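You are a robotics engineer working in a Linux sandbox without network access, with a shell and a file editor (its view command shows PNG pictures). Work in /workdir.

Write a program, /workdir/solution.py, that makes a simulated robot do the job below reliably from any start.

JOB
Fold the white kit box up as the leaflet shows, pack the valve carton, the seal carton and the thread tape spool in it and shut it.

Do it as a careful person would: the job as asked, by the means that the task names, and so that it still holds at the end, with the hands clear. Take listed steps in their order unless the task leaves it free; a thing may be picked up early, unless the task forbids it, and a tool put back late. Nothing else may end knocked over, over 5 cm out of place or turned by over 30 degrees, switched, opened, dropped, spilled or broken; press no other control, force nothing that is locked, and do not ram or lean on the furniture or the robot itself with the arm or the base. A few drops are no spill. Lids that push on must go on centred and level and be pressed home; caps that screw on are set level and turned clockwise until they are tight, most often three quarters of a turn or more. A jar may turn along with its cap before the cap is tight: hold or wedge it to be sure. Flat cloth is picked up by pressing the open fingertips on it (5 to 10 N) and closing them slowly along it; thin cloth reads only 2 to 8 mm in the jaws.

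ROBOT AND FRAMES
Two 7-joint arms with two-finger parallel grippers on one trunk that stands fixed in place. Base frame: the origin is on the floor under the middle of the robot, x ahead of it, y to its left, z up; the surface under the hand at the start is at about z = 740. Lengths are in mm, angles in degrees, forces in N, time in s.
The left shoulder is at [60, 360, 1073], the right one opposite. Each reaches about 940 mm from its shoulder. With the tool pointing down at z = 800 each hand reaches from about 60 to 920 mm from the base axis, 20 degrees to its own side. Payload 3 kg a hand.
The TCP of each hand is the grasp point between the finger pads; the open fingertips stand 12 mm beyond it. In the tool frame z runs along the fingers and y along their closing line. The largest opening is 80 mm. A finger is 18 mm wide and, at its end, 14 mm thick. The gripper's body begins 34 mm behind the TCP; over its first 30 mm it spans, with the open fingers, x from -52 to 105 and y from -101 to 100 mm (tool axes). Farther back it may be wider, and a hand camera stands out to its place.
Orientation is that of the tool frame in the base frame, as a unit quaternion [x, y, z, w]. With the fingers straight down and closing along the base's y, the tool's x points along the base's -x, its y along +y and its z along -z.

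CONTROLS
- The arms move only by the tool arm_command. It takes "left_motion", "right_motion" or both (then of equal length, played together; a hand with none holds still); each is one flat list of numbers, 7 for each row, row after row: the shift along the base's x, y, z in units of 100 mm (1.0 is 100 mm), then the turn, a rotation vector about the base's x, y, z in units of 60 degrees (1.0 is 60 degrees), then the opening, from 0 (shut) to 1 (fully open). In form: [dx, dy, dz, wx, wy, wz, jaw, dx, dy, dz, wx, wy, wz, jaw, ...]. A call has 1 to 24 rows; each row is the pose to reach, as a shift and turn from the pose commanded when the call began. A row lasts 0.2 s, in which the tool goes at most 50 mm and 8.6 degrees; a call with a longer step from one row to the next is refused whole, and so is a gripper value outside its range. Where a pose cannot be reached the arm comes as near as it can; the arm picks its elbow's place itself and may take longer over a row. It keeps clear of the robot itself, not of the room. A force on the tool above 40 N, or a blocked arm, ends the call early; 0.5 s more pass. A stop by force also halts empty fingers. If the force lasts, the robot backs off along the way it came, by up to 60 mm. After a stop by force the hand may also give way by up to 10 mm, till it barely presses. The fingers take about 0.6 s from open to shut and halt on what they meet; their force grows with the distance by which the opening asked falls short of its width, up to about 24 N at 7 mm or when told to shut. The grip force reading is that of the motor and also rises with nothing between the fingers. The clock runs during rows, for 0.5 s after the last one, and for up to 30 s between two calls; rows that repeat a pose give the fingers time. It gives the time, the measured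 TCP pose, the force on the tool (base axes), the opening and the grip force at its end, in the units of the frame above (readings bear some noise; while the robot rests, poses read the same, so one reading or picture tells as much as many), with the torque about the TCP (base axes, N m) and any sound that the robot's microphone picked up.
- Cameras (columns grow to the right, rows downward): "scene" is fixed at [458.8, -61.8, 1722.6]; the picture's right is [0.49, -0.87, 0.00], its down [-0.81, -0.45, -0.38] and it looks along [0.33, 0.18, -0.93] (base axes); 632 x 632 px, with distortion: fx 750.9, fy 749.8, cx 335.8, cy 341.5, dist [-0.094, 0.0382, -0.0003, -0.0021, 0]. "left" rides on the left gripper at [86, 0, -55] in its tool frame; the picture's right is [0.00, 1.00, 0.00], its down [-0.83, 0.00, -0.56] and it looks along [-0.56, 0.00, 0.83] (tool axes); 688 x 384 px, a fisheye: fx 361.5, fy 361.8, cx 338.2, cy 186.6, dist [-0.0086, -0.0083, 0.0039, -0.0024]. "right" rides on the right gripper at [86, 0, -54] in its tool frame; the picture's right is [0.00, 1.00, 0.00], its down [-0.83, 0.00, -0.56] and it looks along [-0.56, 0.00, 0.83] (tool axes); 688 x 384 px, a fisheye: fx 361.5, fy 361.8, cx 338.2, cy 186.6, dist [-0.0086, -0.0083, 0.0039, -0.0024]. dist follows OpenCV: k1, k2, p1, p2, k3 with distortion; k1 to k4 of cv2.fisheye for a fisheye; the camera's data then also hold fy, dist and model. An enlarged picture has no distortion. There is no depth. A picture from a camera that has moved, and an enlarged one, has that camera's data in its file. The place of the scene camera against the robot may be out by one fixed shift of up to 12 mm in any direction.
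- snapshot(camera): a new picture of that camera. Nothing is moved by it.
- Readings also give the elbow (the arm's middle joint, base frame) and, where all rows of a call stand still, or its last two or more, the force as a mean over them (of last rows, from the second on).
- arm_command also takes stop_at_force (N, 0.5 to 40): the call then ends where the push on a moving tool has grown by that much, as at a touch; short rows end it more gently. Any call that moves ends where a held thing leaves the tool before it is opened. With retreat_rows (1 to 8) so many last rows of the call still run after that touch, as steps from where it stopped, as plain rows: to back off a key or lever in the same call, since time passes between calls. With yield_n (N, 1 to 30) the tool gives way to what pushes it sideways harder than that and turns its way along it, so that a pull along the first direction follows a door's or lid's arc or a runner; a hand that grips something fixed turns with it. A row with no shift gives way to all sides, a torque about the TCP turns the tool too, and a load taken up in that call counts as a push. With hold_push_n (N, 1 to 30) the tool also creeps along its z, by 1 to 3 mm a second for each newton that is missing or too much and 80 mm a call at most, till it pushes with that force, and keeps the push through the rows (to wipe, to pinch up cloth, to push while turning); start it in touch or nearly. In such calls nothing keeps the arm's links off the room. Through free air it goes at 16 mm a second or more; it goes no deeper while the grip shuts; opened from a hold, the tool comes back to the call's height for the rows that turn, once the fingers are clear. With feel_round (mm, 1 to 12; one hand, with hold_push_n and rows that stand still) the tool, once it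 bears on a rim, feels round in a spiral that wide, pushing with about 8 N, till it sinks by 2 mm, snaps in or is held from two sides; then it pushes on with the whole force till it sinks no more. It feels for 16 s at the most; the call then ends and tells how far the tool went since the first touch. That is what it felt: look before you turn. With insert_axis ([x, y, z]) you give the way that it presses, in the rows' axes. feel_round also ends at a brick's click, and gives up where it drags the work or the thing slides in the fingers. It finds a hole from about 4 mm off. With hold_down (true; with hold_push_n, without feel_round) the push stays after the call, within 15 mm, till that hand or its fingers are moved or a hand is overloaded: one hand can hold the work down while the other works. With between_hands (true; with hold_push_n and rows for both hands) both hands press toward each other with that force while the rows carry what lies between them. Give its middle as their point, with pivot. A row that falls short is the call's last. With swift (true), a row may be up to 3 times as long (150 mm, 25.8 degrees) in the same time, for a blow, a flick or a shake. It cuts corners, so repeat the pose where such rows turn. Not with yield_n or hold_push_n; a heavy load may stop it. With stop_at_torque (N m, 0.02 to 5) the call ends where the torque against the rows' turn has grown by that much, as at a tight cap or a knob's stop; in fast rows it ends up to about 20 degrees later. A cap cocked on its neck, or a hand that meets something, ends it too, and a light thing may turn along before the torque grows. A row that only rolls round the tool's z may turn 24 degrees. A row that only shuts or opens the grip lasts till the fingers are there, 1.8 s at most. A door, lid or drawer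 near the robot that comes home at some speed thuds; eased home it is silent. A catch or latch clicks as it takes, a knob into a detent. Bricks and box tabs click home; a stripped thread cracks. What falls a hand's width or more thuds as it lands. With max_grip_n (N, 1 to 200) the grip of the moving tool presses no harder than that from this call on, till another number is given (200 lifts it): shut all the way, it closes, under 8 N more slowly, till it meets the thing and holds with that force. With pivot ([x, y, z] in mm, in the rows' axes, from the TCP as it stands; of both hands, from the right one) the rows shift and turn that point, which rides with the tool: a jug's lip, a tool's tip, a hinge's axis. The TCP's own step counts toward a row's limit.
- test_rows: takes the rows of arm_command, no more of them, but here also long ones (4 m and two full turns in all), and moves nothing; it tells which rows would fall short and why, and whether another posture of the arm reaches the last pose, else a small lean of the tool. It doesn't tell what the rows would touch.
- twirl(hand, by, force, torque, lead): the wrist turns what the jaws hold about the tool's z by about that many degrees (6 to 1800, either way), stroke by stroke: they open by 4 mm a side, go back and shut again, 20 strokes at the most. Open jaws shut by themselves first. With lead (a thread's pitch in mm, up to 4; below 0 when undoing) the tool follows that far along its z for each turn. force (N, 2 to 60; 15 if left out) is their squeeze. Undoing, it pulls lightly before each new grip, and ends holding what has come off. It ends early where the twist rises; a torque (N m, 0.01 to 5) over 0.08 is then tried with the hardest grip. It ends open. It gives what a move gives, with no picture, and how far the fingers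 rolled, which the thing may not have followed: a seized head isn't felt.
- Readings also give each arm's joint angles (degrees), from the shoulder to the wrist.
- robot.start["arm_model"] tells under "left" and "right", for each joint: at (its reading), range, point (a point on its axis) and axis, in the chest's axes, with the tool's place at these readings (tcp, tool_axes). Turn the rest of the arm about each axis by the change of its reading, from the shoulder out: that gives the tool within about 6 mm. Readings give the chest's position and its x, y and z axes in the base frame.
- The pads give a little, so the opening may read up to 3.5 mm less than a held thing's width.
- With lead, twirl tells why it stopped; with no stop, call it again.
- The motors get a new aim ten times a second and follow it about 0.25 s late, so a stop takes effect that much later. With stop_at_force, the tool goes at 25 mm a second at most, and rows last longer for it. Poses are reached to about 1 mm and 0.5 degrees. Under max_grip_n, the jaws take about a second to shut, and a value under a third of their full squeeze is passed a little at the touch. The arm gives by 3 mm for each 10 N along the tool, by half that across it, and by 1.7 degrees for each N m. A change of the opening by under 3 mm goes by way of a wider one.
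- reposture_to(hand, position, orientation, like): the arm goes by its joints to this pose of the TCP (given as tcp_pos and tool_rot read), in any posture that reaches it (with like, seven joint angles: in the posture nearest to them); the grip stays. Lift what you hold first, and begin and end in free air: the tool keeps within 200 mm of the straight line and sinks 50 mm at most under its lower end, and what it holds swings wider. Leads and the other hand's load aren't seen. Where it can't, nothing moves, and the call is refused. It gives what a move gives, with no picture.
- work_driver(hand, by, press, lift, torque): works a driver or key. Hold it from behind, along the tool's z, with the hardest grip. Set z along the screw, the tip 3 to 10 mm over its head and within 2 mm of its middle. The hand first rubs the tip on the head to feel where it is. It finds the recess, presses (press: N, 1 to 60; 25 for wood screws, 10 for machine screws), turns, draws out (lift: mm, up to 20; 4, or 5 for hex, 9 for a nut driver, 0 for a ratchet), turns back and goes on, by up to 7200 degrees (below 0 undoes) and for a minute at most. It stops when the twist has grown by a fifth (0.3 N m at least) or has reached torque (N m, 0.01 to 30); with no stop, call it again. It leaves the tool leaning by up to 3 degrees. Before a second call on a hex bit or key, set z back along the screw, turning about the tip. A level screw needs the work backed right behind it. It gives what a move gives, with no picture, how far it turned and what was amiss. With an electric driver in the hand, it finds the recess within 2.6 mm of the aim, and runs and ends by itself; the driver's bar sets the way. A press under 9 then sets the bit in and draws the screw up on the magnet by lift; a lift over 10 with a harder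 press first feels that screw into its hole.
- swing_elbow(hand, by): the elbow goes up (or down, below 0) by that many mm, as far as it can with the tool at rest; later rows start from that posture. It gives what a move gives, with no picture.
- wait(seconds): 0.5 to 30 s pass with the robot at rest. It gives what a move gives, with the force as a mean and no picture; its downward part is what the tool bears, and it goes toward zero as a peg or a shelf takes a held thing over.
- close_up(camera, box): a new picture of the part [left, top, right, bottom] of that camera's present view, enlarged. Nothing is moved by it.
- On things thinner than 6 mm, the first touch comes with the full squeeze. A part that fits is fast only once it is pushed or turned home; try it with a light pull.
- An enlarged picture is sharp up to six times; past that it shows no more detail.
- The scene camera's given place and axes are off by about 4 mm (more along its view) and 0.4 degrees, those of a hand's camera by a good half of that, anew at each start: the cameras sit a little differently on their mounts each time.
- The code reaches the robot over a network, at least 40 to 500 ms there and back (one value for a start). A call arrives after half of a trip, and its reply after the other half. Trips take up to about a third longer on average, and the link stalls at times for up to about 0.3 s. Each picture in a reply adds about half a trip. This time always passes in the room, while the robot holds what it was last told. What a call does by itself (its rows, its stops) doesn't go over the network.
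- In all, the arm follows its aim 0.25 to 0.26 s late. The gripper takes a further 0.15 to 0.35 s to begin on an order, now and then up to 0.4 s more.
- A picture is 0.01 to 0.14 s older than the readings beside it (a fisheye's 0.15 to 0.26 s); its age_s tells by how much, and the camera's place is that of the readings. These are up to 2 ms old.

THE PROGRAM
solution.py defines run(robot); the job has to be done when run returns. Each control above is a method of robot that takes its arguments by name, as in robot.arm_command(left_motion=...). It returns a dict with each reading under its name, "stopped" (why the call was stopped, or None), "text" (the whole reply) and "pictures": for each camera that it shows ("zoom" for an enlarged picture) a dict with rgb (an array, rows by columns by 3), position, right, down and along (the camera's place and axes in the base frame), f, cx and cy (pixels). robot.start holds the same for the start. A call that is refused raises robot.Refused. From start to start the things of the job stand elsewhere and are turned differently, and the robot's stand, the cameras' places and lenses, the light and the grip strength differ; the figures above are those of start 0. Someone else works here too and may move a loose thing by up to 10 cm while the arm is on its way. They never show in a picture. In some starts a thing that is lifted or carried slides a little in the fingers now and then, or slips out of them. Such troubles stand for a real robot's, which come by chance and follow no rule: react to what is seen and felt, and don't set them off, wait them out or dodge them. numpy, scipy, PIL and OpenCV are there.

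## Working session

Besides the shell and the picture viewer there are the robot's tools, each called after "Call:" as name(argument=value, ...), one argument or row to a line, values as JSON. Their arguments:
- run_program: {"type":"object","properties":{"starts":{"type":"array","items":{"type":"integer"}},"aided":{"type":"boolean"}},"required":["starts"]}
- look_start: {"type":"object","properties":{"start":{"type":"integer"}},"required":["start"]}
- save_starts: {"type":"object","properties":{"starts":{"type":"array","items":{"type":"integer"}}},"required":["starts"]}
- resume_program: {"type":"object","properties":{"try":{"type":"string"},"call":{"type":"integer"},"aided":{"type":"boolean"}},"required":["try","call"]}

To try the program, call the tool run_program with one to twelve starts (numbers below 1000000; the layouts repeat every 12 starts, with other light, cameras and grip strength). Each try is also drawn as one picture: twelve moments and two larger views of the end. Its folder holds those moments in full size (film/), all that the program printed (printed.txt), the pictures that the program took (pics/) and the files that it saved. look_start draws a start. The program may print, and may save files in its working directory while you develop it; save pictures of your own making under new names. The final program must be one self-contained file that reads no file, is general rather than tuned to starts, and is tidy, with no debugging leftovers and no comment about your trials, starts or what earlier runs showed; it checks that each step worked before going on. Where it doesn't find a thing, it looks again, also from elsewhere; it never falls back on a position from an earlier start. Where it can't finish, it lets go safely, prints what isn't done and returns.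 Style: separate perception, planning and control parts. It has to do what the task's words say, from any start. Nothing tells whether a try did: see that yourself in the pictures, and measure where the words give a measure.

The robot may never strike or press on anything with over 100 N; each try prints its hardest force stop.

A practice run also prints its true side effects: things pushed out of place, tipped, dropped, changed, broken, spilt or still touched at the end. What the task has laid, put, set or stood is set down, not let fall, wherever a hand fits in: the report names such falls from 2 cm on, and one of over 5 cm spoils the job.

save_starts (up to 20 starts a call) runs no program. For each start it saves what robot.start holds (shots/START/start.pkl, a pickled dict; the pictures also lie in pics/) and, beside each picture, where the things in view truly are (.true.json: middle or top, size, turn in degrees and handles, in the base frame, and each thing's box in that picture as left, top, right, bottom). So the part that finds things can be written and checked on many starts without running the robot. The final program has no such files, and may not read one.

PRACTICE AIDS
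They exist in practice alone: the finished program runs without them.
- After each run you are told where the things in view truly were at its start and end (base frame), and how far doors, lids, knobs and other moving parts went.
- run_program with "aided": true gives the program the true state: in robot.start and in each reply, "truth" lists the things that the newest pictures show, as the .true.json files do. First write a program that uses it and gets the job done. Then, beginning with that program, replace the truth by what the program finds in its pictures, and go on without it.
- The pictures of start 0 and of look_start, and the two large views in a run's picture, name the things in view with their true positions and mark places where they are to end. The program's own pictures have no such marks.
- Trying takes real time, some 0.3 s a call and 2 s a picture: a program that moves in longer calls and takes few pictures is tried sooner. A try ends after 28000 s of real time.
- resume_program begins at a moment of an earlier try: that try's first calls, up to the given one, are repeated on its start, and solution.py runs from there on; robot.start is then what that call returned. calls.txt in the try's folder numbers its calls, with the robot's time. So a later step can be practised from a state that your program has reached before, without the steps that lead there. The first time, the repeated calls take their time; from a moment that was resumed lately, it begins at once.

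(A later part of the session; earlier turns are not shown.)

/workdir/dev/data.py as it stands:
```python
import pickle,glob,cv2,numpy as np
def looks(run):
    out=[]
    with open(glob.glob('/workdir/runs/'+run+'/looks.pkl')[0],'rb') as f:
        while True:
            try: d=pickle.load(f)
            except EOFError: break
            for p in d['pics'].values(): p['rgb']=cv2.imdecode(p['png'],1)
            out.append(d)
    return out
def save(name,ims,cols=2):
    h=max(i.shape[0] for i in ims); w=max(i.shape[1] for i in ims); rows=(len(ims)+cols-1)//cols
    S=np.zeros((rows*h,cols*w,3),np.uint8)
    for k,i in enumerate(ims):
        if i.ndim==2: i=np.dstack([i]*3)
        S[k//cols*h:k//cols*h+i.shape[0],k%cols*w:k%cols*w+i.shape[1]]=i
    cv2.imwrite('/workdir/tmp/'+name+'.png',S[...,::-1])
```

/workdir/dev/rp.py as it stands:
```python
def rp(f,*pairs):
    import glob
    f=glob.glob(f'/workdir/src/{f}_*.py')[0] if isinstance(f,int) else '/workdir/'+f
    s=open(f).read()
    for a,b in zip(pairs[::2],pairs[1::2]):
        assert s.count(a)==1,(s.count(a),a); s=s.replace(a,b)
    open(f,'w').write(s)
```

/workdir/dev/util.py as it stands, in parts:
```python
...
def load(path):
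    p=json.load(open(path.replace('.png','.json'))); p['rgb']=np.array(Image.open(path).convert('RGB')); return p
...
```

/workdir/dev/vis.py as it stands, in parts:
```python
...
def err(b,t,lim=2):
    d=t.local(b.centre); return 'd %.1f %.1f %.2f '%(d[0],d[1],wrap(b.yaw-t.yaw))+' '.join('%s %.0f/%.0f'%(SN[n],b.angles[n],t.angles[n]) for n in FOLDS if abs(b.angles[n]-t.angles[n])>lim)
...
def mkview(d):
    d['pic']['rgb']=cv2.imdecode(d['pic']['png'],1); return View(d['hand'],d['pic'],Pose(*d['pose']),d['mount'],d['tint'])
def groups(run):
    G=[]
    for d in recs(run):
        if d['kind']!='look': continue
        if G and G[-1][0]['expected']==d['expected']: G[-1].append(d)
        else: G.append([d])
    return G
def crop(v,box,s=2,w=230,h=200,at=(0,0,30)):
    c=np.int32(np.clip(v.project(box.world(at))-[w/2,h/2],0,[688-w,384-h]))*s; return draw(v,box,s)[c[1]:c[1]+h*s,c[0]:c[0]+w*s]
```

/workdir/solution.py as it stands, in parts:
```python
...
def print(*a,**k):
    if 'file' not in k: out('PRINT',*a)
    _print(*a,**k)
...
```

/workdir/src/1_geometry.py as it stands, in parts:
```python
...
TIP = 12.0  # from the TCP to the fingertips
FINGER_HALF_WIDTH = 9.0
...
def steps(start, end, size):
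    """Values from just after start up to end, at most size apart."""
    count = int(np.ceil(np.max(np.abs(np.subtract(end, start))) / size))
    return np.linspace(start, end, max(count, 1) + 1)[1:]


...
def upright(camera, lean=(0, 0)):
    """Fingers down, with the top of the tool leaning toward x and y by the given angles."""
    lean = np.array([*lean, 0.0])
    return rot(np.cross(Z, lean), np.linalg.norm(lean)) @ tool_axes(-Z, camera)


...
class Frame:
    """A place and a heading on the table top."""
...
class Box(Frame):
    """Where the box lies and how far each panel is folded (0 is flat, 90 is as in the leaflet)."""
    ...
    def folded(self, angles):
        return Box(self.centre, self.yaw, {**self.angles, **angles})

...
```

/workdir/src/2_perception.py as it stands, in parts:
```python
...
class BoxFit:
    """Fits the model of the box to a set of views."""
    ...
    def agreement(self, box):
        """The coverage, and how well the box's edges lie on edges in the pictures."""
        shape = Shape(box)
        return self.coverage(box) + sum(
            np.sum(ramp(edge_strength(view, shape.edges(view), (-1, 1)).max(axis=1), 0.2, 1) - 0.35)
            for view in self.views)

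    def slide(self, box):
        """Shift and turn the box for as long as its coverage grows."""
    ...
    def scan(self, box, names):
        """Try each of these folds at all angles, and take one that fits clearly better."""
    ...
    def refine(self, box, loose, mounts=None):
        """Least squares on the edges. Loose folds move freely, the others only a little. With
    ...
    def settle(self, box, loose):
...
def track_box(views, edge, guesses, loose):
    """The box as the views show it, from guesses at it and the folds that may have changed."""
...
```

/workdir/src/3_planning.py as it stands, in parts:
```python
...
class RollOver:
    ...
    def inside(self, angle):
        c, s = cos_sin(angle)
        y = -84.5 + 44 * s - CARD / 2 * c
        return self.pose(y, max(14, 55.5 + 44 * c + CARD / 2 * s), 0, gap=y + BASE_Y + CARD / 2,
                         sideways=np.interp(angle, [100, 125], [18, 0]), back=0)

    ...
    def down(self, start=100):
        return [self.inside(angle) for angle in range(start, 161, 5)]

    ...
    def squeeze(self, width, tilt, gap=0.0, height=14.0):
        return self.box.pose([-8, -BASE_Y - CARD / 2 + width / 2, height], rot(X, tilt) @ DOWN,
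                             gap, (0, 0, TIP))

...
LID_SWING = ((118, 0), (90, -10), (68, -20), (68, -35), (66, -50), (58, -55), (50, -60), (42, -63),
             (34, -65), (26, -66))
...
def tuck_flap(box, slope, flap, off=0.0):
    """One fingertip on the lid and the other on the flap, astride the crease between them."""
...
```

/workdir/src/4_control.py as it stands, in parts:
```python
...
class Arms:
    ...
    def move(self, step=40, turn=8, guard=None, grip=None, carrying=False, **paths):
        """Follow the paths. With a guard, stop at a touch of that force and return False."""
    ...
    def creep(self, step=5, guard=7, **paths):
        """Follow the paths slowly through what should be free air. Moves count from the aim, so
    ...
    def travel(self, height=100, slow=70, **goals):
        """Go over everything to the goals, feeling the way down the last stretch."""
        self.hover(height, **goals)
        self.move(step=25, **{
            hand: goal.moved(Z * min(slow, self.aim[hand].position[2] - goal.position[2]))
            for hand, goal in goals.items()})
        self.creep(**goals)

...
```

```bash
cd /workdir && ./L 55 | sed -E 's/(valve|seal |threa) [0-9,]+ y-?[0-9]+ t[0-9]+ //g' | cut -c1-200
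```

```text
16:23
# 055_start8
== 18 bring the lid over with its wings inside #352
  swing_lid:4 #353 |l |r | white 577,162,741 y1 t0 LFE=90 LBE=86 RBE=85 FW=90 WT=80 IW=99 BW=33 LW=48 RW=48 FL=67 RFE=90 LS=90 RS=90
  swing_lid:6 #369 |l |r | LW=62 RW=61
  swing_lid:6 #370 |l F2.3,-0.5,0.7 |r F-2.6,0.4,1.8 | LW=76 RW=73
  swing_lid:6 #371 |l F3.0,-0.1,-0.4 |r F-3.0,-0.6,0.3 | white 579,162,741 y1 t0 BW=31 LW=87 RW=86
  swing_lid:6 #372 |l F3.4,1.2,1.3 |r F-4.2,0.6,0.4 | LW=95 RW=96
  swing_lid:12 #373 |l F2.5,0.3,-0.4 |r F-3.3,1.2,0.2 | BW=34
  swing_lid:12 #374 |l F2.3,-0.2,0.1 |r F-2.9,-0.7,-0.3 | BW=40
  swing_lid:12 #375 |l F2.8,0.5,-1.2 |r F-2.4,0.8,0.6 | RBE=86 BW=45 RW=98
  swing_lid:12 #376 |l F4.3,0.4,-0.8 |r F-4.1,0.3,-0.6 | white 581,161,742 y1 t0 LBE=87 BW=50
  swing_lid:12 #377 |l F3.6,0.6,-0.7 |r F-2.8,0.6,0.4 | BW=55
  swing_lid:12 #378 |l F2.5,-0.1,1.6 |r F-2.8,0.5,1.3 | BW=59 LID=4 LW=93
  swing_lid:12 #379 |l F3.4,0.0,3.9 |r F-3.5,-0.1,2.1 | LID=12 LW=92
  swing_lid:12 #380 |l F3.3,-0.4,2.8 |r F-3.1,0.0,1.2 | RBE=88 BW=64 RW=100
  swing_lid:12 #381 |l F3.0,1.3,2.1 |r F-2.3,-0.6,1.5 | LBE=89 BW=73
  swing_lid:12 #382 |l F2.9,1.2,-1.5 |r F-2.3,0.3,-0.8 | white 581,158,741 y2 t0 BW=82 LID=7
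  swing_lid:12 #383 |l F3.0,0.4,-0.6 |r F-2.9,0.0,0.0 | white 580,145,742 y2 t0 BW=84
  swing_lid:12 #384 |l F4.1,0.2,0.2 |r F-2.9,0.5,0.6 | white 581,124,741 y2 t0 threa 622,101,752 y-70 t0
  swing_lid:12 #385 |l F2.2,0.6,1.8 |r F-3.0,-0.4,1.4 | LID=11
  swing_lid:12 #386 |l F3.1,-0.7,2.2 |r F-2.5,-0.2,0.7 | BW=87 LID=15 LW=90
  swing_lid:12 #387 |l F3.4,0.8,0.4 |r F-2.2,-0.2,1.3 | white 580,118,742 y2 t0 RBE=90 LID=12
  swing_lid:12 #388 |l F2.8,0.3,-0.2 |r F-3.6,0.0,1.5 | white 580,107,741 y2 t0 threa 622,83,752 y-70 t0
  swing_lid:12 #389 |l F2.0,-1.1,1.1 |r F-1.4,-1.0,2.6 | white 580,98,741 y2 t0 LID=16
  swing_lid:12 #390 |l F2.8,-1.3,2.1 |r F-2.9,2.0,1.7 | LID=23
  swing_lid:12 #391 |l F1.4,-0.5,2.0 |r F-1.9,0.1,-1.0 | LID=30
  swing_lid:12 #392 |l F3.1,0.5,1.5 |r | white 580,96,741 y4 t0 LID=36
  swing_lid:12 #393 |l F2.9,-0.4,0.5 |r F-2.1,1.1,2.3 | white 579,94,741 y4 t0 LID=42 RW=102
  swing_lid:12 #394 |l F3.1,0.7,-1.0 |r F-1.2,-0.2,1.9 | LID=48
  swing_lid:12 #395 |l F2.7,1.2,0.1 |r F-1.8,0.3,1.1 | LID=57
  swing_lid:13 #396 |l |r | white 574,92,741 y4 t0 LW=88 RW=88
  views:2 #402 |l |r | BW=90
look 573.5,93.0 3.8 FW=90 WT=83 IW=96 BW=91 LID=55 FL=67 RS=90 RW=85 RFE=90 RBE=90 LS=90 LW=88 LFE=90 LBE=90 sup 0.85 v@12,117 s@-25,47 t@48,42 ERR -0.7,0.7,-0.0
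```

```bash
cd /workdir && cat dev/vis.py dev/chain.py dev/rp.py
```

```text
import glob,time
exec(''.join(open(f).read() for f in sorted(glob.glob('/workdir/src/[123]*.py'))))
from data import *
np.set_printoptions(precision=2,suppress=True,linewidth=200)
SN=dict(zip(['near side','far side','near front ear','far front ear','near back ear','far back ear','front wall','wall top','inner wall','back wall','lid','near wing','far wing','flap'],'LS RS LFE RFE LBE RBE FW WT IW BW LID LW RW FL'.split()))
CAM=np.column_stack([[0,1,0],[-.8265,0,-.5628],[-.5628,0,.8265]])
def views(d,mounts=None):
    out=[]
    for h,p in d['pics'].items():
        A=np.column_stack([p[k] for k in('right','down','along')])@CAM.T
        out.append(View(h,p,Pose(p['position']-A@[86,0,-55],A,d['gaps'][h]),mounts[h] if mounts else np.zeros(6),TINT[h]))
    return out
def draw(v,box,s=1):
    im=cv2.resize(v.picture['rgb'],None,fx=s,fy=s,interpolation=cv2.INTER_CUBIC); im[cv2.resize(v.clear,None,fx=s,fy=s)<.5]//=2
    e=Shape(box).edges(v); ok=edge_strength(v,e,(-1,0,1)).max(1)>.5
    for p,n,f,o in zip(e.pixel,e.normal,e.facing,ok):
        c=(255,0,0) if not o else (0,255,255) if f>=BAND_FACING else (0,0,255)
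        q=((p+.5)*s-.5)*16; cv2.line(im,tuple(np.int32(q)),tuple(np.int32(q+n*48)),c,1,cv2.LINE_AA,4)
    return im
def err(b,t,lim=2):
    d=t.local(b.centre); return 'd %.1f %.1f %.2f '%(d[0],d[1],wrap(b.yaw-t.yaw))+' '.join('%s %.0f/%.0f'%(SN[n],b.angles[n],t.angles[n]) for n in FOLDS if abs(b.angles[n]-t.angles[n])>lim)
RUNS=['049_start0','051_start1','051_start2','051_start5','051_start9']
TINT={}
def calib(L):
    TINT.update({h:find_tint(p) for h,p in L[0]["pics"].items()})
    V=views(L[0])+views(L[1]); edge=find_table_edge(V[2:]); fit=BoxFit(V,edge)
    M={h:np.zeros(6) for h in HANDS}; b=fit.refine(Box(*L[1]['true']),(),M); return V,b,M,find_table_edge(V[2:])
def recs(run):
    out=[]
    with open(glob.glob('/workdir/runs/'+run+'/views.pkl')[0],'rb') as f:
        while True:
            try: d=pickle.load(f)
            except EOFError: break
            out.append(d)
    return out
def mkview(d):
    d['pic']['rgb']=cv2.imdecode(d['pic']['png'],1); return View(d['hand'],d['pic'],Pose(*d['pose']),d['mount'],d['tint'])
def groups(run):
    G=[]
    for d in recs(run):
        if d['kind']!='look': continue
        if G and G[-1][0]['expected']==d['expected']: G[-1].append(d)
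        else: G.append([d])
    return G
def crop(v,box,s=2,w=230,h=200,at=(0,0,30)):
    c=np.int32(np.clip(v.project(box.world(at))-[w/2,h/2],0,[688-w,384-h]))*s; return draw(v,box,s)[c[1]:c[1]+h*s,c[0]:c[0]+w*s]
from vis import *
import sys
for r in sys.argv[1:]:
    prev=None; s=''; E=[]; sup=[]; t0=time.time(); shown={}
    for i,g in enumerate(groups(r)):
        d=g[0]; T=Box(*g[-1]['true']); V=[mkview(x) for x in g]; e=Box(*d['expected']); prev=prev or Box(*d['last']); edge=Frame(*d['edge'])
        loose=[n for n in d['touched'] if not('ear' in n and {'lid','wall top'}&set(d['touched']))]
        e=prev.placed(e).folded({n:e.angles[n] for n in FOLDS if e.angles[n]!=d['last'][2][n]})
        b=track_box(V,edge,(e,prev),loose); prev=b; sup.append(BoxFit(V,edge).support(b)); E.append([*T.local(b.centre)[:2],wrap(b.yaw-T.yaw)])
        for n in FOLDS:
            x=b.angles[n]-T.angles[n]
            if abs(x-shown.get(n,0))>(1.6 if n in('lid','back wall') else 3.5): s+=' %d:%s%+.0f'%(i,SN[n],x); shown[n]=x
    print(r,np.mean(E,0),np.abs(E).max(0),'sup %.2f'%min(sup),s,'t%.0f'%(time.time()-t0))
def rp(f,*pairs):
    import glob
    f=glob.glob(f'/workdir/src/{f}_*.py')[0] if isinstance(f,int) else '/workdir/'+f
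    s=open(f).read()
    for a,b in zip(pairs[::2],pairs[1::2]):
        assert s.count(a)==1,(s.count(a),a); s=s.replace(a,b)
    open(f,'w').write(s)
```

```bash
cd /workdir && grep -n "def save" -A8 dev/data.py; ./P - <<'E'
from vis import *
G=[g for g in groups('054_start11') if 'wall top' in g[0]['touched']]
g=G[0]; d=g[0]; V=[mkview(x) for x in g]; T=Box(*d['true']); edge=Frame(*d['edge']); fit=BoxFit(V,edge)
e=Box(*d['expected']); l=Box(*d['last'])
for q in (e,l):
    b=fit.settle(q,d['touched']); print(err(b,T),fit.agreement(b))
print(fit.agreement(T),fit.agreement(fit.refine(T,())))
b=track_box(V,edge,(e,l),d['touched'])
ims=[crop(V[0],x,4,150,150,(0,-80,30)) for x in (b,fit.refine(T,()))]
cv2.imwrite('tmp/a.png',np.hstack(ims)[...,::-1])
E
```

```text
11:def save(name,ims,cols=2):
12-    h=max(i.shape[0] for i in ims); w=max(i.shape[1] for i in ims); rows=(len(ims)+cols-1)//cols
13-    S=np.zeros((rows*h,cols*w,3),np.uint8)
14-    for k,i in enumerate(ims):
15-        if i.ndim==2: i=np.dstack([i]*3)
16-        S[k//cols*h:k//cols*h+i.shape[0],k%cols*w:k%cols*w+i.shape[1]]=i
17-    cv2.imwrite('/workdir/tmp/'+name+'.png',S[...,::-1])
d 0.4 -0.0 0.20 WT 92/80 IW 72/100 RBE -13/-5 2795.7367092155373
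d -22.5 82.4 15.93 FW 25/90 WT -5/80 IW 0/100 RS 78/90 RFE 86/90 RBE -13/-5 LS 119/90 LFE 86/90 1494.1620860050155
2849.9858045485385 2860.4433467077106
```

View /workdir/tmp/a.png

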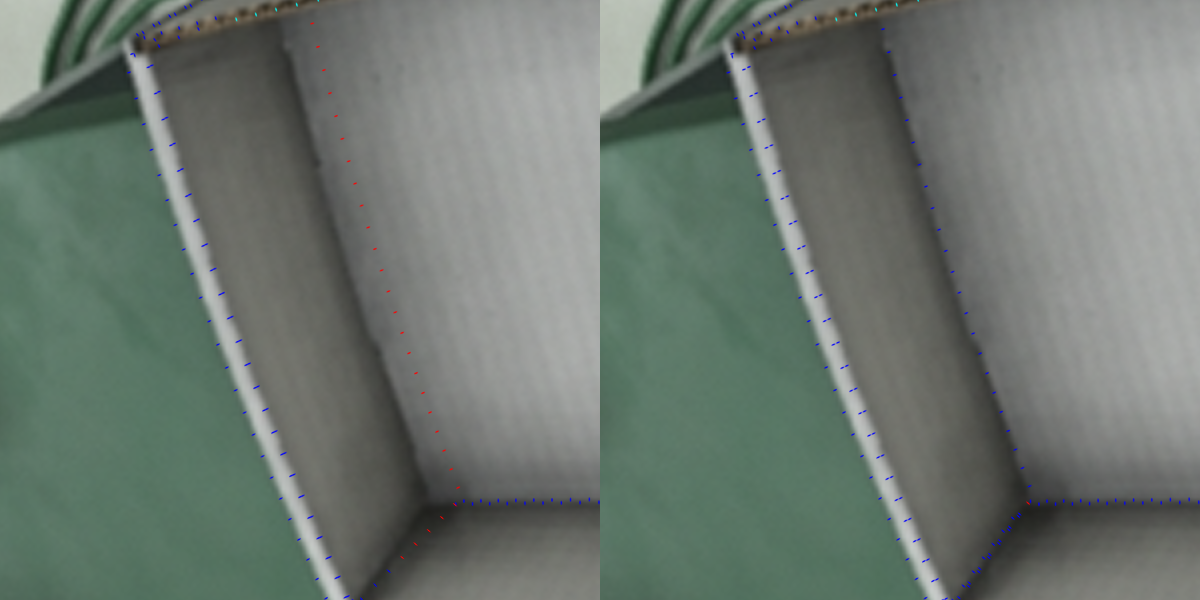

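```bash
cd /workdir && ./P - <<'E'
from vis import *
G=[g for g in groups('054_start11') if 'wall top' in g[0]['touched']]
g=G[0]; d=g[0]; V=[mkview(x) for x in g]; T=Box(*d['true']); edge=Frame(*d['edge']); fit=BoxFit(V,edge)
e=Box(*d['expected']); L=d['touched']; print(L)
def p(w,b): print(w,err(b,T),'%.0f'%fit.agreement(b)); return b
b=p('exp',e); b=p('slide',fit.slide(b)); b=p('ref',fit.refine(b,L))
for i in range(3):
    b=p('scan',fit.scan(b,L)); b=p('slide',fit.slide(b)); b=p('ref',fit.refine(b,L))
print([(a,int(fit.agreement(b.folded({'inner wall':a})))) for a in range(66,100,3)])
E
```

```text
['far side', 'front wall', 'inner wall', 'near side', 'wall top']
exp d 0.4 0.1 0.22 RBE -13/-5 2783
slide d 0.4 -1.9 0.22 RBE -13/-5 2801
ref d 0.4 0.0 0.18 RBE -13/-5 2803
scan d 0.4 0.0 0.18 WT 63/80 RBE -13/-5 2830
slide d 0.4 -2.0 0.18 WT 63/80 RBE -13/-5 2796
ref d 0.5 -0.0 0.19 WT 67/80 RBE -13/-5 2759
scan d 0.5 -0.0 0.19 WT 90/80 IW 72/100 RBE -13/-5 2822
slide d 0.5 -2.0 0.19 WT 90/80 IW 72/100 RBE -13/-5 2824
ref d 0.5 -0.0 0.20 WT 91/80 IW 73/100 RBE -13/-5 2794
scan d 0.5 -0.0 0.20 FW 87/90 WT 91/80 IW 73/100 RBE -13/-5 2812
slide d 0.5 -2.0 0.20 FW 87/90 WT 91/80 IW 73/100 RBE -13/-5 2728
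ref d 0.4 0.0 0.20 WT 92/80 IW 72/100 RBE -13/-5 2795
[(66, 2780), (69, 2808), (72, 2795), (75, 2762), (78, 2765), (81, 2773), (84, 2798), (87, 2804), (90, 2804), (93, 2766), (96, 2805), (99, 2780)]
```

```bash
cd /workdir && nproc && ./P - <<'E'
from rp import rp
rp(2,'''        box = self.refine(self.slide(box), loose)
        for _ in range(3):
            better = self.scan(box, loose)
            if better is box:
                break
            box = self.refine(self.slide(better), loose)
        return self.refine(box, loose)
''','''        fits = [self.refine(self.slide(box), loose)]
        while len(fits) < 4 and (other := self.scan(fits[-1], loose)) is not fits[-1]:
            fits.append(self.refine(self.slide(other), loose))
        return self.refine(max(fits, key=self.agreement), loose)
''')
E
export OMP_NUM_THREADS=1 OPENBLAS_NUM_THREADS=1; ls runs | grep -E '^05[34]' | xargs -P 4 -n 1 timeout 550 ./P dev/chain.py
```

```text
2
053_start9 [-1.04 -0.83 -0.06] [1.65 1.39 0.34] sup 0.81  6:RBE-7 10:RBE-1 20:FL-12 t129
053_start4 [-0.19 -0.66 -0.29] [0.82 1.27 0.42] sup 0.78  5:RBE-8 8:WT-6 8:IW+4 9:RBE+0 18:LID-2 19:FL-13 t132
053_start7 [0.65 0.48 0.22] [1.23 1.09 0.36] sup 0.88  5:RBE-7 8:WT-6 9:IW+4 9:RBE+0 14:LID-2 18:RW-4 19:FL-13 t133
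053_start3 [-0.31  0.44  0.06] [0.95 0.95 0.24] sup 0.84  7:RBE-7 10:WT+14 10:IW-5 11:RBE-1 14:LID+2 16:LID-1 21:LID+1 21:FL-16 21:RW-4 t147
054_start12 [ 0.37 -0.14 -0.12] [0.91 1.19 0.28] sup 0.82  5:RBE-7 8:WT-6 8:IW+15 9:RBE-1 13:BW-2 13:LID+2 19:BW+0 19:LID-1 20:FL+16 21:LID+1 t133
054_start11 [0.38 0.23 0.2 ] [1.01 0.56 0.32] sup 0.86  6:RBE-7 12:RBE-1 22:FL+18 23:WT-4 t153
054_start10 [-0.17 -0.51  0.17] [0.8  1.14 0.29] sup 0.84  5:RBE-7 8:WT+5 9:RBE-0 18:LID-2 19:IW+4 19:FL+20 19:LW+14 20:RS+5 20:RW-40 20:LFE-5 t179
054_start14 [ 0.63 -0.27  0.08] [1.22 0.6  0.16] sup 0.84  6:RBE-8 9:WT+8 9:IW-9 10:WT+4 10:IW-5 11:RBE-1 20:RW-4 23:FL-14 t172
054_start6 [-0.19 -0.48 -0.17] [0.89 1.16 0.35] sup 0.83  5:RBE-6 9:IW-4 9:RBE-2 19:FL+15 t83
054_start8 [-0.76 -0.11 -0.19] [1.25 0.76 0.3 ] sup 0.85  5:RBE-8 9:RBE+0 19:FL-13 t73
```

```bash
cd /workdir && ./P - <<'E'
import glob,re
for d in sorted(glob.glob('runs/*/log.txt')):
    last={}; step=-1
    for l in open(d):
        if l.startswith('=='):
            try: step=int(l.split()[1])
            except: pass
        for m in re.finditer(r'(white|valve|seal |threa) (-?\d+),(-?\d+),(\d+) y(-?\d+)',l):
            v=[int(x) for x in m.groups()[1:]]; n=m[1]
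            if n in last and abs(v[0]-last[n][0])+abs(v[1]-last[n][1])>20 and abs(v[2]-last[n][2])<3 and v[2]<752:
                f=l.split()[0].split(':')[0]
                if not(n=='white' and f[:4] in('drag','swin','push')): print(d[5:-8],step,l.split()[:2],n,last[n],v)
            last[n]=v
E
```

```text
049_start0 14 ['pack:7', 't568.0'] valve [878, -72, 750, -50] [831, -89, 750, -46]
049_start0 16 ['pack:12', 't649.5'] threa [663, -193, 749, -80] [705, -204, 749, -80]
049_start0 16 ['pack:14', 't653.8'] threa [705, -204, 749, -80] [737, -213, 749, -80]
051_start2 15 ['pack:8', 't572.8'] valve [879, -146, 750, -59] [849, -156, 750, -60]
051_start5 12 ['fold_by_pinc:10', 't509.3'] white [556, 154, 745, -6] [580, 146, 745, 0]
053_start9 15 ['reach_over:8', 't726.5'] valve [889, -163, 750, -94] [856, -172, 750, -100]
054_start11 15 ['reach_over:8', 't826.4'] seal  [763, -187, 750, -88] [737, -193, 750, -88]
054_start11 15 ['reach_over:8', 't847.6'] seal  [737, -193, 750, -88] [706, -201, 750, -88]
054_start11 15 ['reach_over:8', 't866.4'] valve [878, -155, 750, -96] [851, -161, 750, -100]
054_start12 15 ['reach_over:8', 't637.3'] valve [878, -72, 750, -50] [829, -89, 750, -47]
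054_start14 15 ['reach_over:8', 't754.7'] valve [879, -146, 750, -59] [848, -154, 750, -60]
054_start6 15 ['reach_over:12', 't632.2'] valve [820, -192, 750, -110] [770, -278, 750, -110]
```

```bash
cd /workdir && ./L 54 @11 s=15-16 | cut -c1-190 | grep -v "|r g[0-9.]* |$"; ./P - <<'E'
import glob,json,numpy as np
R={}
for f in glob.glob('shots/*/pics/*scene*.true.json'):
    T=json.load(open(f)); T=T if isinstance(T,list) else T.get('things',T)
    k=int(f.split('/')[1])%12
    R[k]=[(t['name'][:5],[int(x) for x in t['centre'][:2]],int(t['yaw']),int(np.hypot(t['centre'][0]-60,t['centre'][1]+360))) for t in T if t['name'].split()[0] in('valve','seal','thread')]
for k in sorted(R): print(k,R[k])
E
```

```text
16:33
# 054_start11
== 15 pack the valve carton #325
  sight valve 880.9,-154.6 y84 m6 w44
  hold:2 #335 |l |r F1.2,-1.0,10.7 e0.3,0.1,6.9 |
  hold:2 #336 |l |r F1.6,0.7,7.9 e-0.3,-0.2,4.8 |
  hold:2 #337 |l |r F1.2,-0.3,6.6 |
  hold:2 #338 |l |r F1.0,-1.2,4.9 |
  reach_over:8 #339 |l |r F2.2,1.3,5.7 | seal  737,-193,750 y-88 t0
  sight valve 881.4,-154.5 y85 m4 w44
  hold:2 #347 |l |r F-0.3,-1.2,5.6 e0.3,0.2,4.2 |
  hold:2 #348 |l |r F-0.3,-0.7,4.6 |
  reach_over:8 #349 |l |r F2.7,0.1,6.2 e1.7,0.7,3.8 | seal  706,-201,750 y-88 t0
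  reach_over:9 #350 |l |r | seal  704,-201,750 y-88 t0
  sight valve 881.2,-154.3 y85 m2 w44
  hold:2 #357 |l |r F-0.7,0.0,2.3 |
  hold:2 #358 |l |r F-1.7,-0.7,5.2 |
  reach_over:8 #359 |l |r F0.6,-0.2,3.2 | valve 851,-161,750 y-100 t0 seal  697,-203,750 y-83 t0
  reach_over:9 #360 |l |r | seal  694,-204,750 y-81 t0
  sight valve 853.3,-162.1 y81 m5 w44
  sight valve 850.9,-160.9 y80 m2 w44
  pack:9 #371 |l |r g44.4 | valve 849,-160,788 y-100 t0
  pack:10 #372 |l |r g44.4 | valve 573,207,819 y-179 t8
  held 2.5,0.0,-0.0
  pack:18 #375 |l |r F-1.0,0.0,3.1 g44.1 | valve 571,207,756 y-179 t6
  pack:21 #376 |l |r | valve 571,208,753 y-179 t0
look 573.5,158.9 0.6  sup 0.90 v@0,47 ERR 0.1,0.4,0.1
== 16 pack the seal carton #379
  sight seal  696.9,-204.3 y101 m1 w48
  sight seal  693.9,-203.7 y100 m2 w48
  pack:9 #393 |l |r g47.1 | seal  694,-206,785 y-80 t0
  pack:10 #394 |l |r g47.1 | seal  540,132,817 y-179 t0
  held 1.0,0.0,-0.0
  pack:18 #397 |l |r g47.1 | seal  539,132,753 y-180 t0
look 573.8,158.9 0.6  sup 0.92 v@0,51 s@-33,-23 ERR 0.3,0.3,0.2
0 [('valve', [878, -72], -50, 867), ('seal ', [789, -182], -87, 750), ('threa', [663, -193], -80, 625)]
1 [('valve', [850, -106], -79, 829), ('seal ', [762, -113], -107, 744), ('threa', [681, -159], -98, 652)]
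2 [('valve', [879, -146], -59, 846), ('seal ', [764, -115], -74, 745), ('threa', [657, -157], -48, 630)]
3 [('valve', [843, -149], -60, 810), ('seal ', [715, -105], -107, 702), ('threa', [709, -192], -99, 670)]
4 [('valve', [850, -210], -75, 804), ('seal ', [740, -174], -72, 704), ('threa', [636, -191], -74, 600)]
5 [('valve', [822, -124], -102, 797), ('seal ', [737, -137], -102, 712), ('threa', [643, -190], -74, 607)]
6 [('valve', [820, -192], -110, 778), ('seal ', [819, -68], -98, 813), ('threa', [716, -223], -52, 670)]
7 [('valve', [827, -122], -108, 803), ('seal ', [709, -171], -104, 675), ('threa', [586, -158], -82, 563)]
8 [('valve', [864, -170], -48, 826), ('seal ', [749, -130], -95, 726), ('threa', [638, -171], -71, 608)]
9 [('valve', [889, -163], -94, 852), ('seal ', [772, -101], -93, 757), ('threa', [599, -141], -82, 581)]
10 [('valve', [818, -225], -99, 769), ('seal ', [722, -188], -96, 683), ('threa', [639, -159], -63, 612)]
11 [('valve', [878, -155], -96, 843), ('seal ', [763, -187], -88, 723), ('threa', [615, -186], -95, 581)]
```

```bash
cd /workdir && cp -r src tmp/src_ctx4 && ./P - <<'E'
from rp import rp
rp(3,'''    axes, edge = upright(-X, (-40, 0)), (FINGER_HALF_WIDTH, 0, TIP)
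''','''    axes, edge = upright(X, (-35, 0)), (-FINGER_HALF_WIDTH, 0, TIP)
''',
'np.interp(wing, [50, 85], [46, 30])','np.interp(wing, [50, 85], [46, 32])',
'(34, -65), (26, -66))','(34, -65), (23, -66))',
'upright(outward, 12 * outward[:2])','upright(outward, 20 * outward[:2])',
'''    def shut(self):
''','''    def astride(self):
        return self.squeeze(30, 0, 64)

    def shut(self):
''',
'''def press_lid(box, height):''','''def tuck_stages(box):
    """The lid's slope and the flap's fold by which the flap gets behind the front wall. On a steep
    lid the flap is folded from the start, which keeps the hand upright and off the other arm."""
    slope = lid_slope(box)
    first = slope, np.clip(2 * slope + 8, box.angles["flap"], 111)
    stages = [first, (min(slope, 23), 111), (16, 111), (12, 107)]
    return [first] + [stage for a, b in zip(stages, stages[1:]) for stage in steps(a, b, 3)]


def press_lid(box, height):''',
'''def lid_angles(slope):''','''def lid_slope(box):
    return 180 - box.angles["back wall"] - box.angles["lid"]


def lid_angles(slope):''',
'''    slope = 180 - box.angles["back wall"] - box.angles["lid"]
    stages = [(slope, 0)] + [stage for stage in LID_SWING if stage[0] < slope]
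''','''    stages = [(lid_slope(box), 0)] + [stage for stage in LID_SWING if stage[0] < lid_slope(box)]
''')
rp(5,'''            elif curl < 140:
                path''','''            elif curl < 140 or start < 78:
                path''',
'''                arms.travel(right=roll.inside(135))
                arms.move(step=6, right=roll.down(140))
''','''                arms.travel(right=roll.astride())
''',
'''angles["inner wall"] > 165''','''angles["inner wall"] > 160''',
'''angles["lid"] > 48''','''angles["lid"] > 42''',
'''        angles = self.box.angles
        return angles["back wall"] > 85 and angles["back wall"] + angles["lid"] > 178
''','''        return self.box.angles["back wall"] > 85 and lid_slope(self.box) < 2
''',
'''        slope, flap = 180 - box.angles["back wall"] - box.angles["lid"], box.angles["flap"]
''','',
'''        if slope > 12:
            arms.travel(190, slow=40, right=tuck_flap(box, slope, flap, 8))
            stages = [(slope, flap), (min(slope, 23), 111), (16, 111), (12, 107)]
            path = [tuck_flap(box, *stage) for first, last in zip(stages, stages[1:])
                    for stage in steps(first, last, 3)]
            arms.move(step=3, right=[tuck_flap(box, slope, flap)] + path)
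''','''        if lid_slope(box) > 12:
            stages = tuck_stages(box)
            arms.travel(190, slow=40, right=tuck_flap(box, *stages[0], 8))
            arms.move(step=3, right=[tuck_flap(box, *stage) for stage in stages])
''',
'arms.creep(guard=6, right=against_wall','arms.creep(guard=15, right=against_wall')
E
./B run=54@11 step=15
```

```text
resume 054_start11 325
```

```bash
cd /workdir && cat > dev/poses.py <<'E'
import glob,sys,re,numpy as np
for d in sorted(sum([glob.glob('/workdir/runs/%03d_*/log.txt'%int(r)) for r in sys.argv[1:]],[])):
    step=-1; s=''
    for l in open(d):
        if l.startswith('=='): step=int(l.split()[1])
        if l.startswith('look survey'):
            w=l.split(); e=np.array(eval(w[3])); ey=float(w[4])
        elif l.startswith('look') and step<15:
            w=l.split(); p=np.array(eval(w[1])); a=(p-e)@[np.cos(np.radians(ey)),np.sin(np.radians(ey))]-44
            if step in(0,1,2,3,5,6,7,11,14): s+=' %d:%.0f,%.0f,%.0f'%(step,a,p[1]-160,float(w[2])-ey)
    print(d.split('/')[-2],s)
E
./P dev/poses.py 53 54
```

```text
053_start3  0:26,1,7 0:9,1,2 0:3,-1,1 0:1,-0,0 1:-5,-2,0 2:2,1,1 3:1,2,1 5:-0,2,1 6:1,1,2 7:1,1,2 11:-1,1,0 14:-1,1,0
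053_start4  0:12,-7,-1 0:1,-0,-0 1:-6,-1,0 2:2,2,1 3:2,1,1 5:1,2,1 6:3,1,2 7:3,2,2 11:-0,-0,-0 14:-0,-0,-1
053_start7  0:13,-3,-4 0:3,1,-1 1:-4,0,-1 2:3,2,-1 3:3,3,-1 5:3,2,-0 6:6,0,2 7:6,1,2 11:-0,2,0 14:0,3,0
053_start9  0:16,2,-6 0:4,1,-2 0:2,-0,-1 1:-6,-2,-1 2:1,-1,-1 3:-1,-0,-1 5:-4,-0,-1 6:-1,-1,1 7:-2,-1,1 11:0,0,0 14:0,0,0
054_start10  0:13,-4,1 0:1,-1,0 1:-6,-3,0 2:1,-2,1 3:-0,-1,0 5:-0,-2,1 6:3,-2,3 7:3,-2,4 11:-2,1,0 14:-0,1,0
054_start11  0:17,-0,-5 0:4,0,-2 0:2,1,-1 1:-5,-1,-0 2:3,-0,0 3:3,-0,0 5:3,-1,1 6:4,-2,1 7:4,-2,1 7:5,-2,2 11:-1,2,0 14:-3,-1,0
054_start12  0:15,-2,-1 0:2,0,-1 1:-6,-2,-1 2:-0,0,-0 3:-1,-0,-1 5:-0,0,-1 6:2,-1,2 7:3,-2,2 11:-0,-1,0 14:1,0,0
054_start14  0:23,0,-5 0:4,1,-2 0:2,1,-0 1:-4,-0,-0 2:5,3,0 3:5,3,0 5:8,3,0 6:11,4,2 7:12,4,2 11:-0,-1,0 14:1,0,-0
054_start6  0:11,2,-2 0:3,1,-1 1:-10,-1,-1 2:-5,1,-1 3:-6,1,-2 5:-6,2,-2 6:-4,0,-0 7:-4,1,-0 11:0,-0,-0 14:0,1,-1
054_start8  0:18,-3,1 0:2,0,-0 1:-6,-1,-0 2:2,2,0 3:1,2,1 5:-1,2,1 6:2,0,3 7:1,1,3 11:-1,1,0 14:0,2,0
```

Call:
resume_program(
  try="054_start11",
  call=325,
  aided=true,
)

```text
start 11: the program ran to its end; ended at 1136 s after 136 calls; force stops 0; side effects: none; picture: runs/056_start11/film.png
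truly, at the start (base frame, mm): white kit box middle [722.0, 134.0, 741.0], turned -10.0 degrees; valve carton middle [878.0, -155.0, 750.0], turned -96.0 degrees; white kit box inside top [722.0, 135.0, 743.0], turned -10.0 degrees; seal carton middle [763.0, -187.0, 750.0], turned -88.0 degrees; thread tape spool middle [615.0, -186.0, 749.0], turned -95.0 degrees; white kit box left side middle [610.0, 154.0, 741.0], turned to -0.0 degrees (shut 90.0, open 0.0); white kit box left back ear middle [632.0, 270.0, 741.0], turned to 0.0 degrees (shut 90.0, open 0.0); white kit box back wall middle [743.0, 250.0, 741.0], turned to 0.0 degrees (shut 90.0, open 0.0); white kit box left front ear middle [589.0, 38.0, 741.0], turned to -0.0 degrees (shut 90.0, open 0.0); white kit box front wall middle [700.0, 17.0, 741.0], turned to -0.0 degrees (shut 90.0, open 0.0); white kit box right side middle [833.0, 113.0, 741.0], turned to -0.0 degrees (shut 90.0, open 0.0); white kit box wall top middle [695.0, -12.0, 741.0], turned to 0.0 degrees (shut 90.0, open 0.0); white kit box left lid wing middle [663.0, 383.0, 741.0], turned to 0.0 degrees (shut 90.0, open 0.0); white kit box right back ear middle [854.0, 229.0, 741.0], turned to 0.0 degrees (shut 90.0, open 0.0); white kit box lid middle [763.0, 361.0, 741.0], turned to -0.0 degrees (shut 90.0, open 0.0); white kit box inner wall middle [689.0, -41.0, 741.0], turned to 0.0 degrees (shut 90.0, open 0.0)
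truly, at the end (base frame, mm): white kit box wall top middle [646.0, -1.0, 795.0], turned to 80.5 degrees (shut 90.0, open 0.0); white kit box front wall middle [646.0, -4.0, 768.0], turned to 89.5 degrees (shut 90.0, open 0.0); white kit box inner wall middle [646.0, 3.0, 769.0], turned to 98.6 degrees (shut 90.0, open 0.0); white kit box back wall middle [642.0, 180.0, 768.0], turned to 88.7 degrees (shut 90.0, open 0.0); white kit box lid flap middle [646.0, 7.0, 768.0], turned to 87.1 degrees (shut 90.0, open 0.0); white kit box lid middle [644.0, 94.0, 792.0], turned to 92.9 degrees (shut 90.0, open 0.0); white kit box left lid wing middle [561.0, 89.0, 771.0], turned to 88.0 degrees (shut 90.0, open 0.0); white kit box left side middle [557.0, 86.0, 768.0], turned to 89.6 degrees (shut 90.0, open 0.0); white kit box right lid wing middle [727.0, 93.0, 771.0], turned to 88.0 degrees (shut 90.0, open 0.0); white kit box right side middle [731.0, 90.0, 768.0], turned to 89.6 degrees (shut 90.0, open 0.0)
truly, parts that move: white kit box left side turns from 90 (shut) to 0 (open) degrees: -0 at the start, -1.9 to 151.2 on the way, 89.6 at the end; white kit box left back ear turns from 90 (shut) to 0 (open) degrees: 0 at the start, -40.1 to 147.7 on the way, 89.5 at the end; white kit box back wall turns from 90 (shut) to 0 (open) degrees: 0 at the start, -0.5 to 90.5 on the way, 88.7 at the end; white kit box left front ear turns from 90 (shut) to 0 (open) degrees: -0 at the start, -39.7 to 148.1 on the way, 89.6 at the end; white kit box front wall turns from 90 (shut) to 0 (open) degrees: -0 at the start, -0 to 90.5 on the way, 89.5 at the end; white kit box right side turns from 90 (shut) to 0 (open) degrees: -0 at the start, -0 to 148.9 on the way, 89.6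 at the end; white kit box wall top turns from 90 (shut) to 0 (open) degrees: 0 at the start, 0 to 97.4 on the way, 80.5 at the end; white kit box left lid wing turns from 90 (shut) to 0 (open) degrees: 0 at the start, 0 to 99.3 on the way, 88 at the end
```

```bash
cd /workdir && ./L 56 s=15 | cut -c1-190 | grep -v "|r g[0-9.]* |$"; ./L 56 s=18-20 | sed -E 's/(valve|seal |threa) [0-9,]+ y-?[0-9]+ t[0-9]+ ?//g' | cut -c1-190 | grep -vE "\|l( g[0-9.]*)? \|r( g[0-9.]*)? \| ?$"; cat dev/j.py
```

```text
16:56
# 056_start11
== 15 pack the valve carton #326
  stand_aside:1 #327 |l |r | white 573,158,741 y0 t0 valve 878,-155,750 y-96 t0 seal  763,-187,750 y-88 t0 threa 615,-186,749 y-95 t0 LS=90 LFE=90 RFE=90 LBE=86 FW=90 WT=80 IW=99 BW=30 LID=-
  sight valve 881.1,-154.4 y85 m6 w44
  hold:2 #335 |l |r F-0.2,-2.4,3.9 |
  reach_over:8 #336 |l |r F1.3,0.0,4.2 | valve 849,-163,750 y-96 t0
  sight valve 852.2,-162.8 y85 m5 w44
  sight valve 848.8,-162.5 y84 m2 w44
  pack:9 #349 |l |r g44.5 | valve 848,-164,787 y-96 t0
  pack:10 #350 |l |r g44.5 | valve 572,206,822 y-179 t8
  held 3.5,0.0,0.0
  pack:18 #353 |l |r g44.4 | valve 569,207,756 y-179 t6
  pack:21 #354 |l |r | valve 569,208,753 y-179 t0
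look 573.5,159.0 0.6 FW=89 WT=77 IW=100 BW=31 LID=-3 FL=70 RS=89 RW=48 RFE=90 RBE=85 LS=90 LW=50 LFE=90 LBE=86 sup 0.91 v@-1,47 ERR 0.0,0.5,0.1
16:56
# 056_start11
== 18 bring the lid over with its wings inside #401
  swing_lid:6 #408 |l F3.3,1.0,0.1 |r F-3.0,0.2,0.4 | white 576,158,742 y1 t0 BW=28 LW=94 RW=95
  swing_lid:12 #409 |l F2.4,0.2,2.1 |r F-3.2,0.6,2.4 | white 577,154,741 y1 t0 LBE=88 BW=62 LID=14 LW=92 RBE=88 RW=100
  swing_lid:12 #410 |l F3.1,-0.3,-0.7 |r F-2.5,1.5,1.5 | white 578,109,742 y1 t0 LBE=90 RBE=90
  swing_lid:12 #411 |l F3.5,-1.3,-0.8 |r F-2.1,0.1,0.5 | white 577,87,742 y1 t0 LID=62
  swing_lid:13 #412 |l |r | white 574,86,741 y1 t0 LW=88 RW=88
  views:2 #414 |l |r | BW=90
look 574.6,85.8 1.5 BW=90 LID=62 RW=87 RBE=90 LW=89 LBE=90 sup 0.89 v@0,124 s@-32,48 t@43,43 ERR 0.3,-0.1,0.2
== 19 tuck the flap in and press the lid home #422
  shut_lid:8 #433 |l F0.1,2.0,0.9 |r F-1.3,-2.3,1.7 | LID=73 FL=107
  shut_lid:8 #434 |l F-1.0,2.6,-0.2 |r F-0.7,-2.2,-0.2 g29.4 | LID=79 FL=103
  shut_lid:10 #435 |l |r | FL=95
  shut_lid:12 #439 |l |r | BW=89 LID=93 FL=87
look 574.3,85.3 1.4 BW=89 LID=93 FL=105 sup 0.89 v@0,125 s@-32,48 t@43,44 ERR -0.0,-0.2,0.3 FL+18
== 20 push the box back from the table's edge #447
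  push_back:6 #456 |l g77.6 |r | white 644,88,741 y1 t0 
look 645.2,88.2 1.6  sup 0.90 v@-70,124 s@-103,48 t@-26,43 ERR 1.1,0.4,0.2 FL+18
#!/usr/bin/env python
"""j.py RUN call0 call1: joints and clearance"""
import sys,os; os.chdir('/workdir/dev'); sys.path.insert(0,'.')
from clear import *
d=glob.glob('/workdir/runs/%03d_start%s'%(int(sys.argv[1].split('@')[0]),(sys.argv[1].split('@')+['*'])[1]))[0]
calls=[(int(l.split()[0]),float(l.split()[1])) for l in open(d+'/calls.txt')]
for l in open(d+'/rec.jsonl'):
    r=json.loads(l)['r']; c=[n for n,t in calls if t<=r['t']+.051][-1]
    if int(sys.argv[2])<=c<=int(sys.argv[3]):
        W=[world(h,np.array(r[h+'_tcp_pos']),Rot.from_quat(r[h+'_tool_rot']).as_matrix(),r[h+'_finger_gap'],r[h+'_joint angles']) for h in HANDS]
        s=report(*W).split()
        if len(sys.argv)<5 or int(s[1])<int(sys.argv[4]): print(c,*[np.round(r[h+k]).astype(int) for h in HANDS for k in ('_tcp_pos','_joint angles')],*s[:4])
```

```bash
cd /workdir && grep -H "left the tool" runs/0[3-5]*/log.txt | awk '{print $1,$2}' | sed 's/runs.//; s/.log.txt://' | awk '{split($2,a,":"); c[a[1]]=c[a[1]]" "$1} END{for(k in c) print k, c[k]}' | cut -c1-400; ./L 54 @12 s=11 | cut -c1-200;  ./L 54 @12 s=16 | cut -c1-200 | grep -v "|r g[0-9.]* |$"; ./L 51 @5 s=11-12 | cut -c1-200
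```

```text
shut_lid  054_start10
Setback  054_start12PRINT
lock_front  053_start3 053_start7 054_start10 054_start11 054_start12 054_start6 054_start6
pack  054_start12
16:57
# 054_start12
== 11 raise the back wall #204
  raise_back:5 #210 |l g9.5 |r |
  raise_back:8 #211 |l F1.7,-0.2,1.9 g9.5 |r | white 574,251,833 y2 t88 LBE=90 RBE=90 BW=88
  raise_back:10 #213 |l F0.3,0.0,2.9 g9.5 |r F1.5,-1.5,-0.1 | white 577,157,741 y2 t0 LBE=86 RBE=86 BW=32 LID=-2
  raise_back:12 #214 |l F0.0,-1.5,4.4 g9.5 |r | white 575,159,741 y0 t0
  raise_back:13 #215 |l |r | IW=98
look 575.5,158.9 0.0 BW=32 sup 0.90  ERR 0.3,-0.8,-0.0 WT-7 IW+16
16:57
# 054_start12
== 16 pack the seal carton #307
  sight seal  789.4,-183.8 y92 m3 w48
  sight seal  788.8,-180.5 y93 m2 w48
  pack:9 #321 |l |r g41.6 | seal  791,-181,750 y-90 t0
  pack:10 #322 |l |r g17.4 |  STOP row 3 (right hand): the held thing left the tool; the commanded pose is now the
PRINT Setback in the step 'pack the seal carton': stopped in row 3 (right hand): the held thing left the tool; the commanded pose is now the measured one
look 576.0,160.3 0.0  sup 0.88 v@1,49 ERR -0.3,0.8,-0.3 WT-6 IW+17
  sight seal  791.7,-183.5 y90 m3 w48
  sight seal  791.2,-179.5 y90 m2 w48
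  pack:9 #340 |l |r g47.3 | seal  791,-181,785 y-90 t0
  pack:10 #341 |l |r g47.3 | seal  542,133,819 y-179 t0
  held 3.0,-0.0,-0.0
  pack:18 #344 |l |r g47.3 | seal  539,133,754 y-180 t0  STOP row 15 (right hand): the force on the tool changed by as much as was asked; the
look 576.5,160.3 0.1  sup 0.89 v@1,49 s@-35,-27 ERR 0.2,0.9,-0.2 WT-6 IW+17
16:57
# 051_start5
== 11 raise the back wall #183
  raise_back:5 #190 |l g9.2 |r |
  raise_back:8 #191 |l F0.7,-1.3,2.7 g9.3 |r | white 575,256,833 y2 t88 LBE=90 RBE=90 BW=88
  raise_back:10 #193 |l F-3.2,0.0,6.5 g9.1 |r | white 577,163,741 y3 t0 LBE=86 RBE=86 BW=33 LID=-2
  raise_back:12 #194 |l F2.1,1.2,3.4 g9.1 |r | white 574,159,742 y0 t0
  raise_back:13 #195 |l |r | IW=98
look 573.9,159.3 0.0 FW=90 WT=81 IW=98 BW=33 LID=-2 RS=90 RFE=90 RBE=86 LS=90 LFE=90 LBE=86
== 12 fold the far wing in #198
  hold:2 #204 |l |r F-0.1,0.0,5.7 |
  fold_by_pinc:4 #205 |l |r | white 573,157,741 y0 t0
  fold_by_pinc:6 #209 |l g2.7 |r |
  fold_by_pinc:8 #210 |l F0.7,-1.7,1.0 g2.7 |r | white 556,154,745 y-6 t7 LID=5 RW=89
  fold_by_pinc:10 #211 |l g2.7 |r | white 580,146,745 y0 t4 LID=-0 RW=48
  fold_by_pinc:12 #212 |l |r | white 580,148,741 y1 t0 RW=44
  look:1 #215 |l |r | BW=29
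look 580.2,147.7 1.2 FW=90 WT=81 IW=98 BW=29 RS=90 RW=44 RFE=90 RBE=86 LS=90 LFE=90 LBE=85
```

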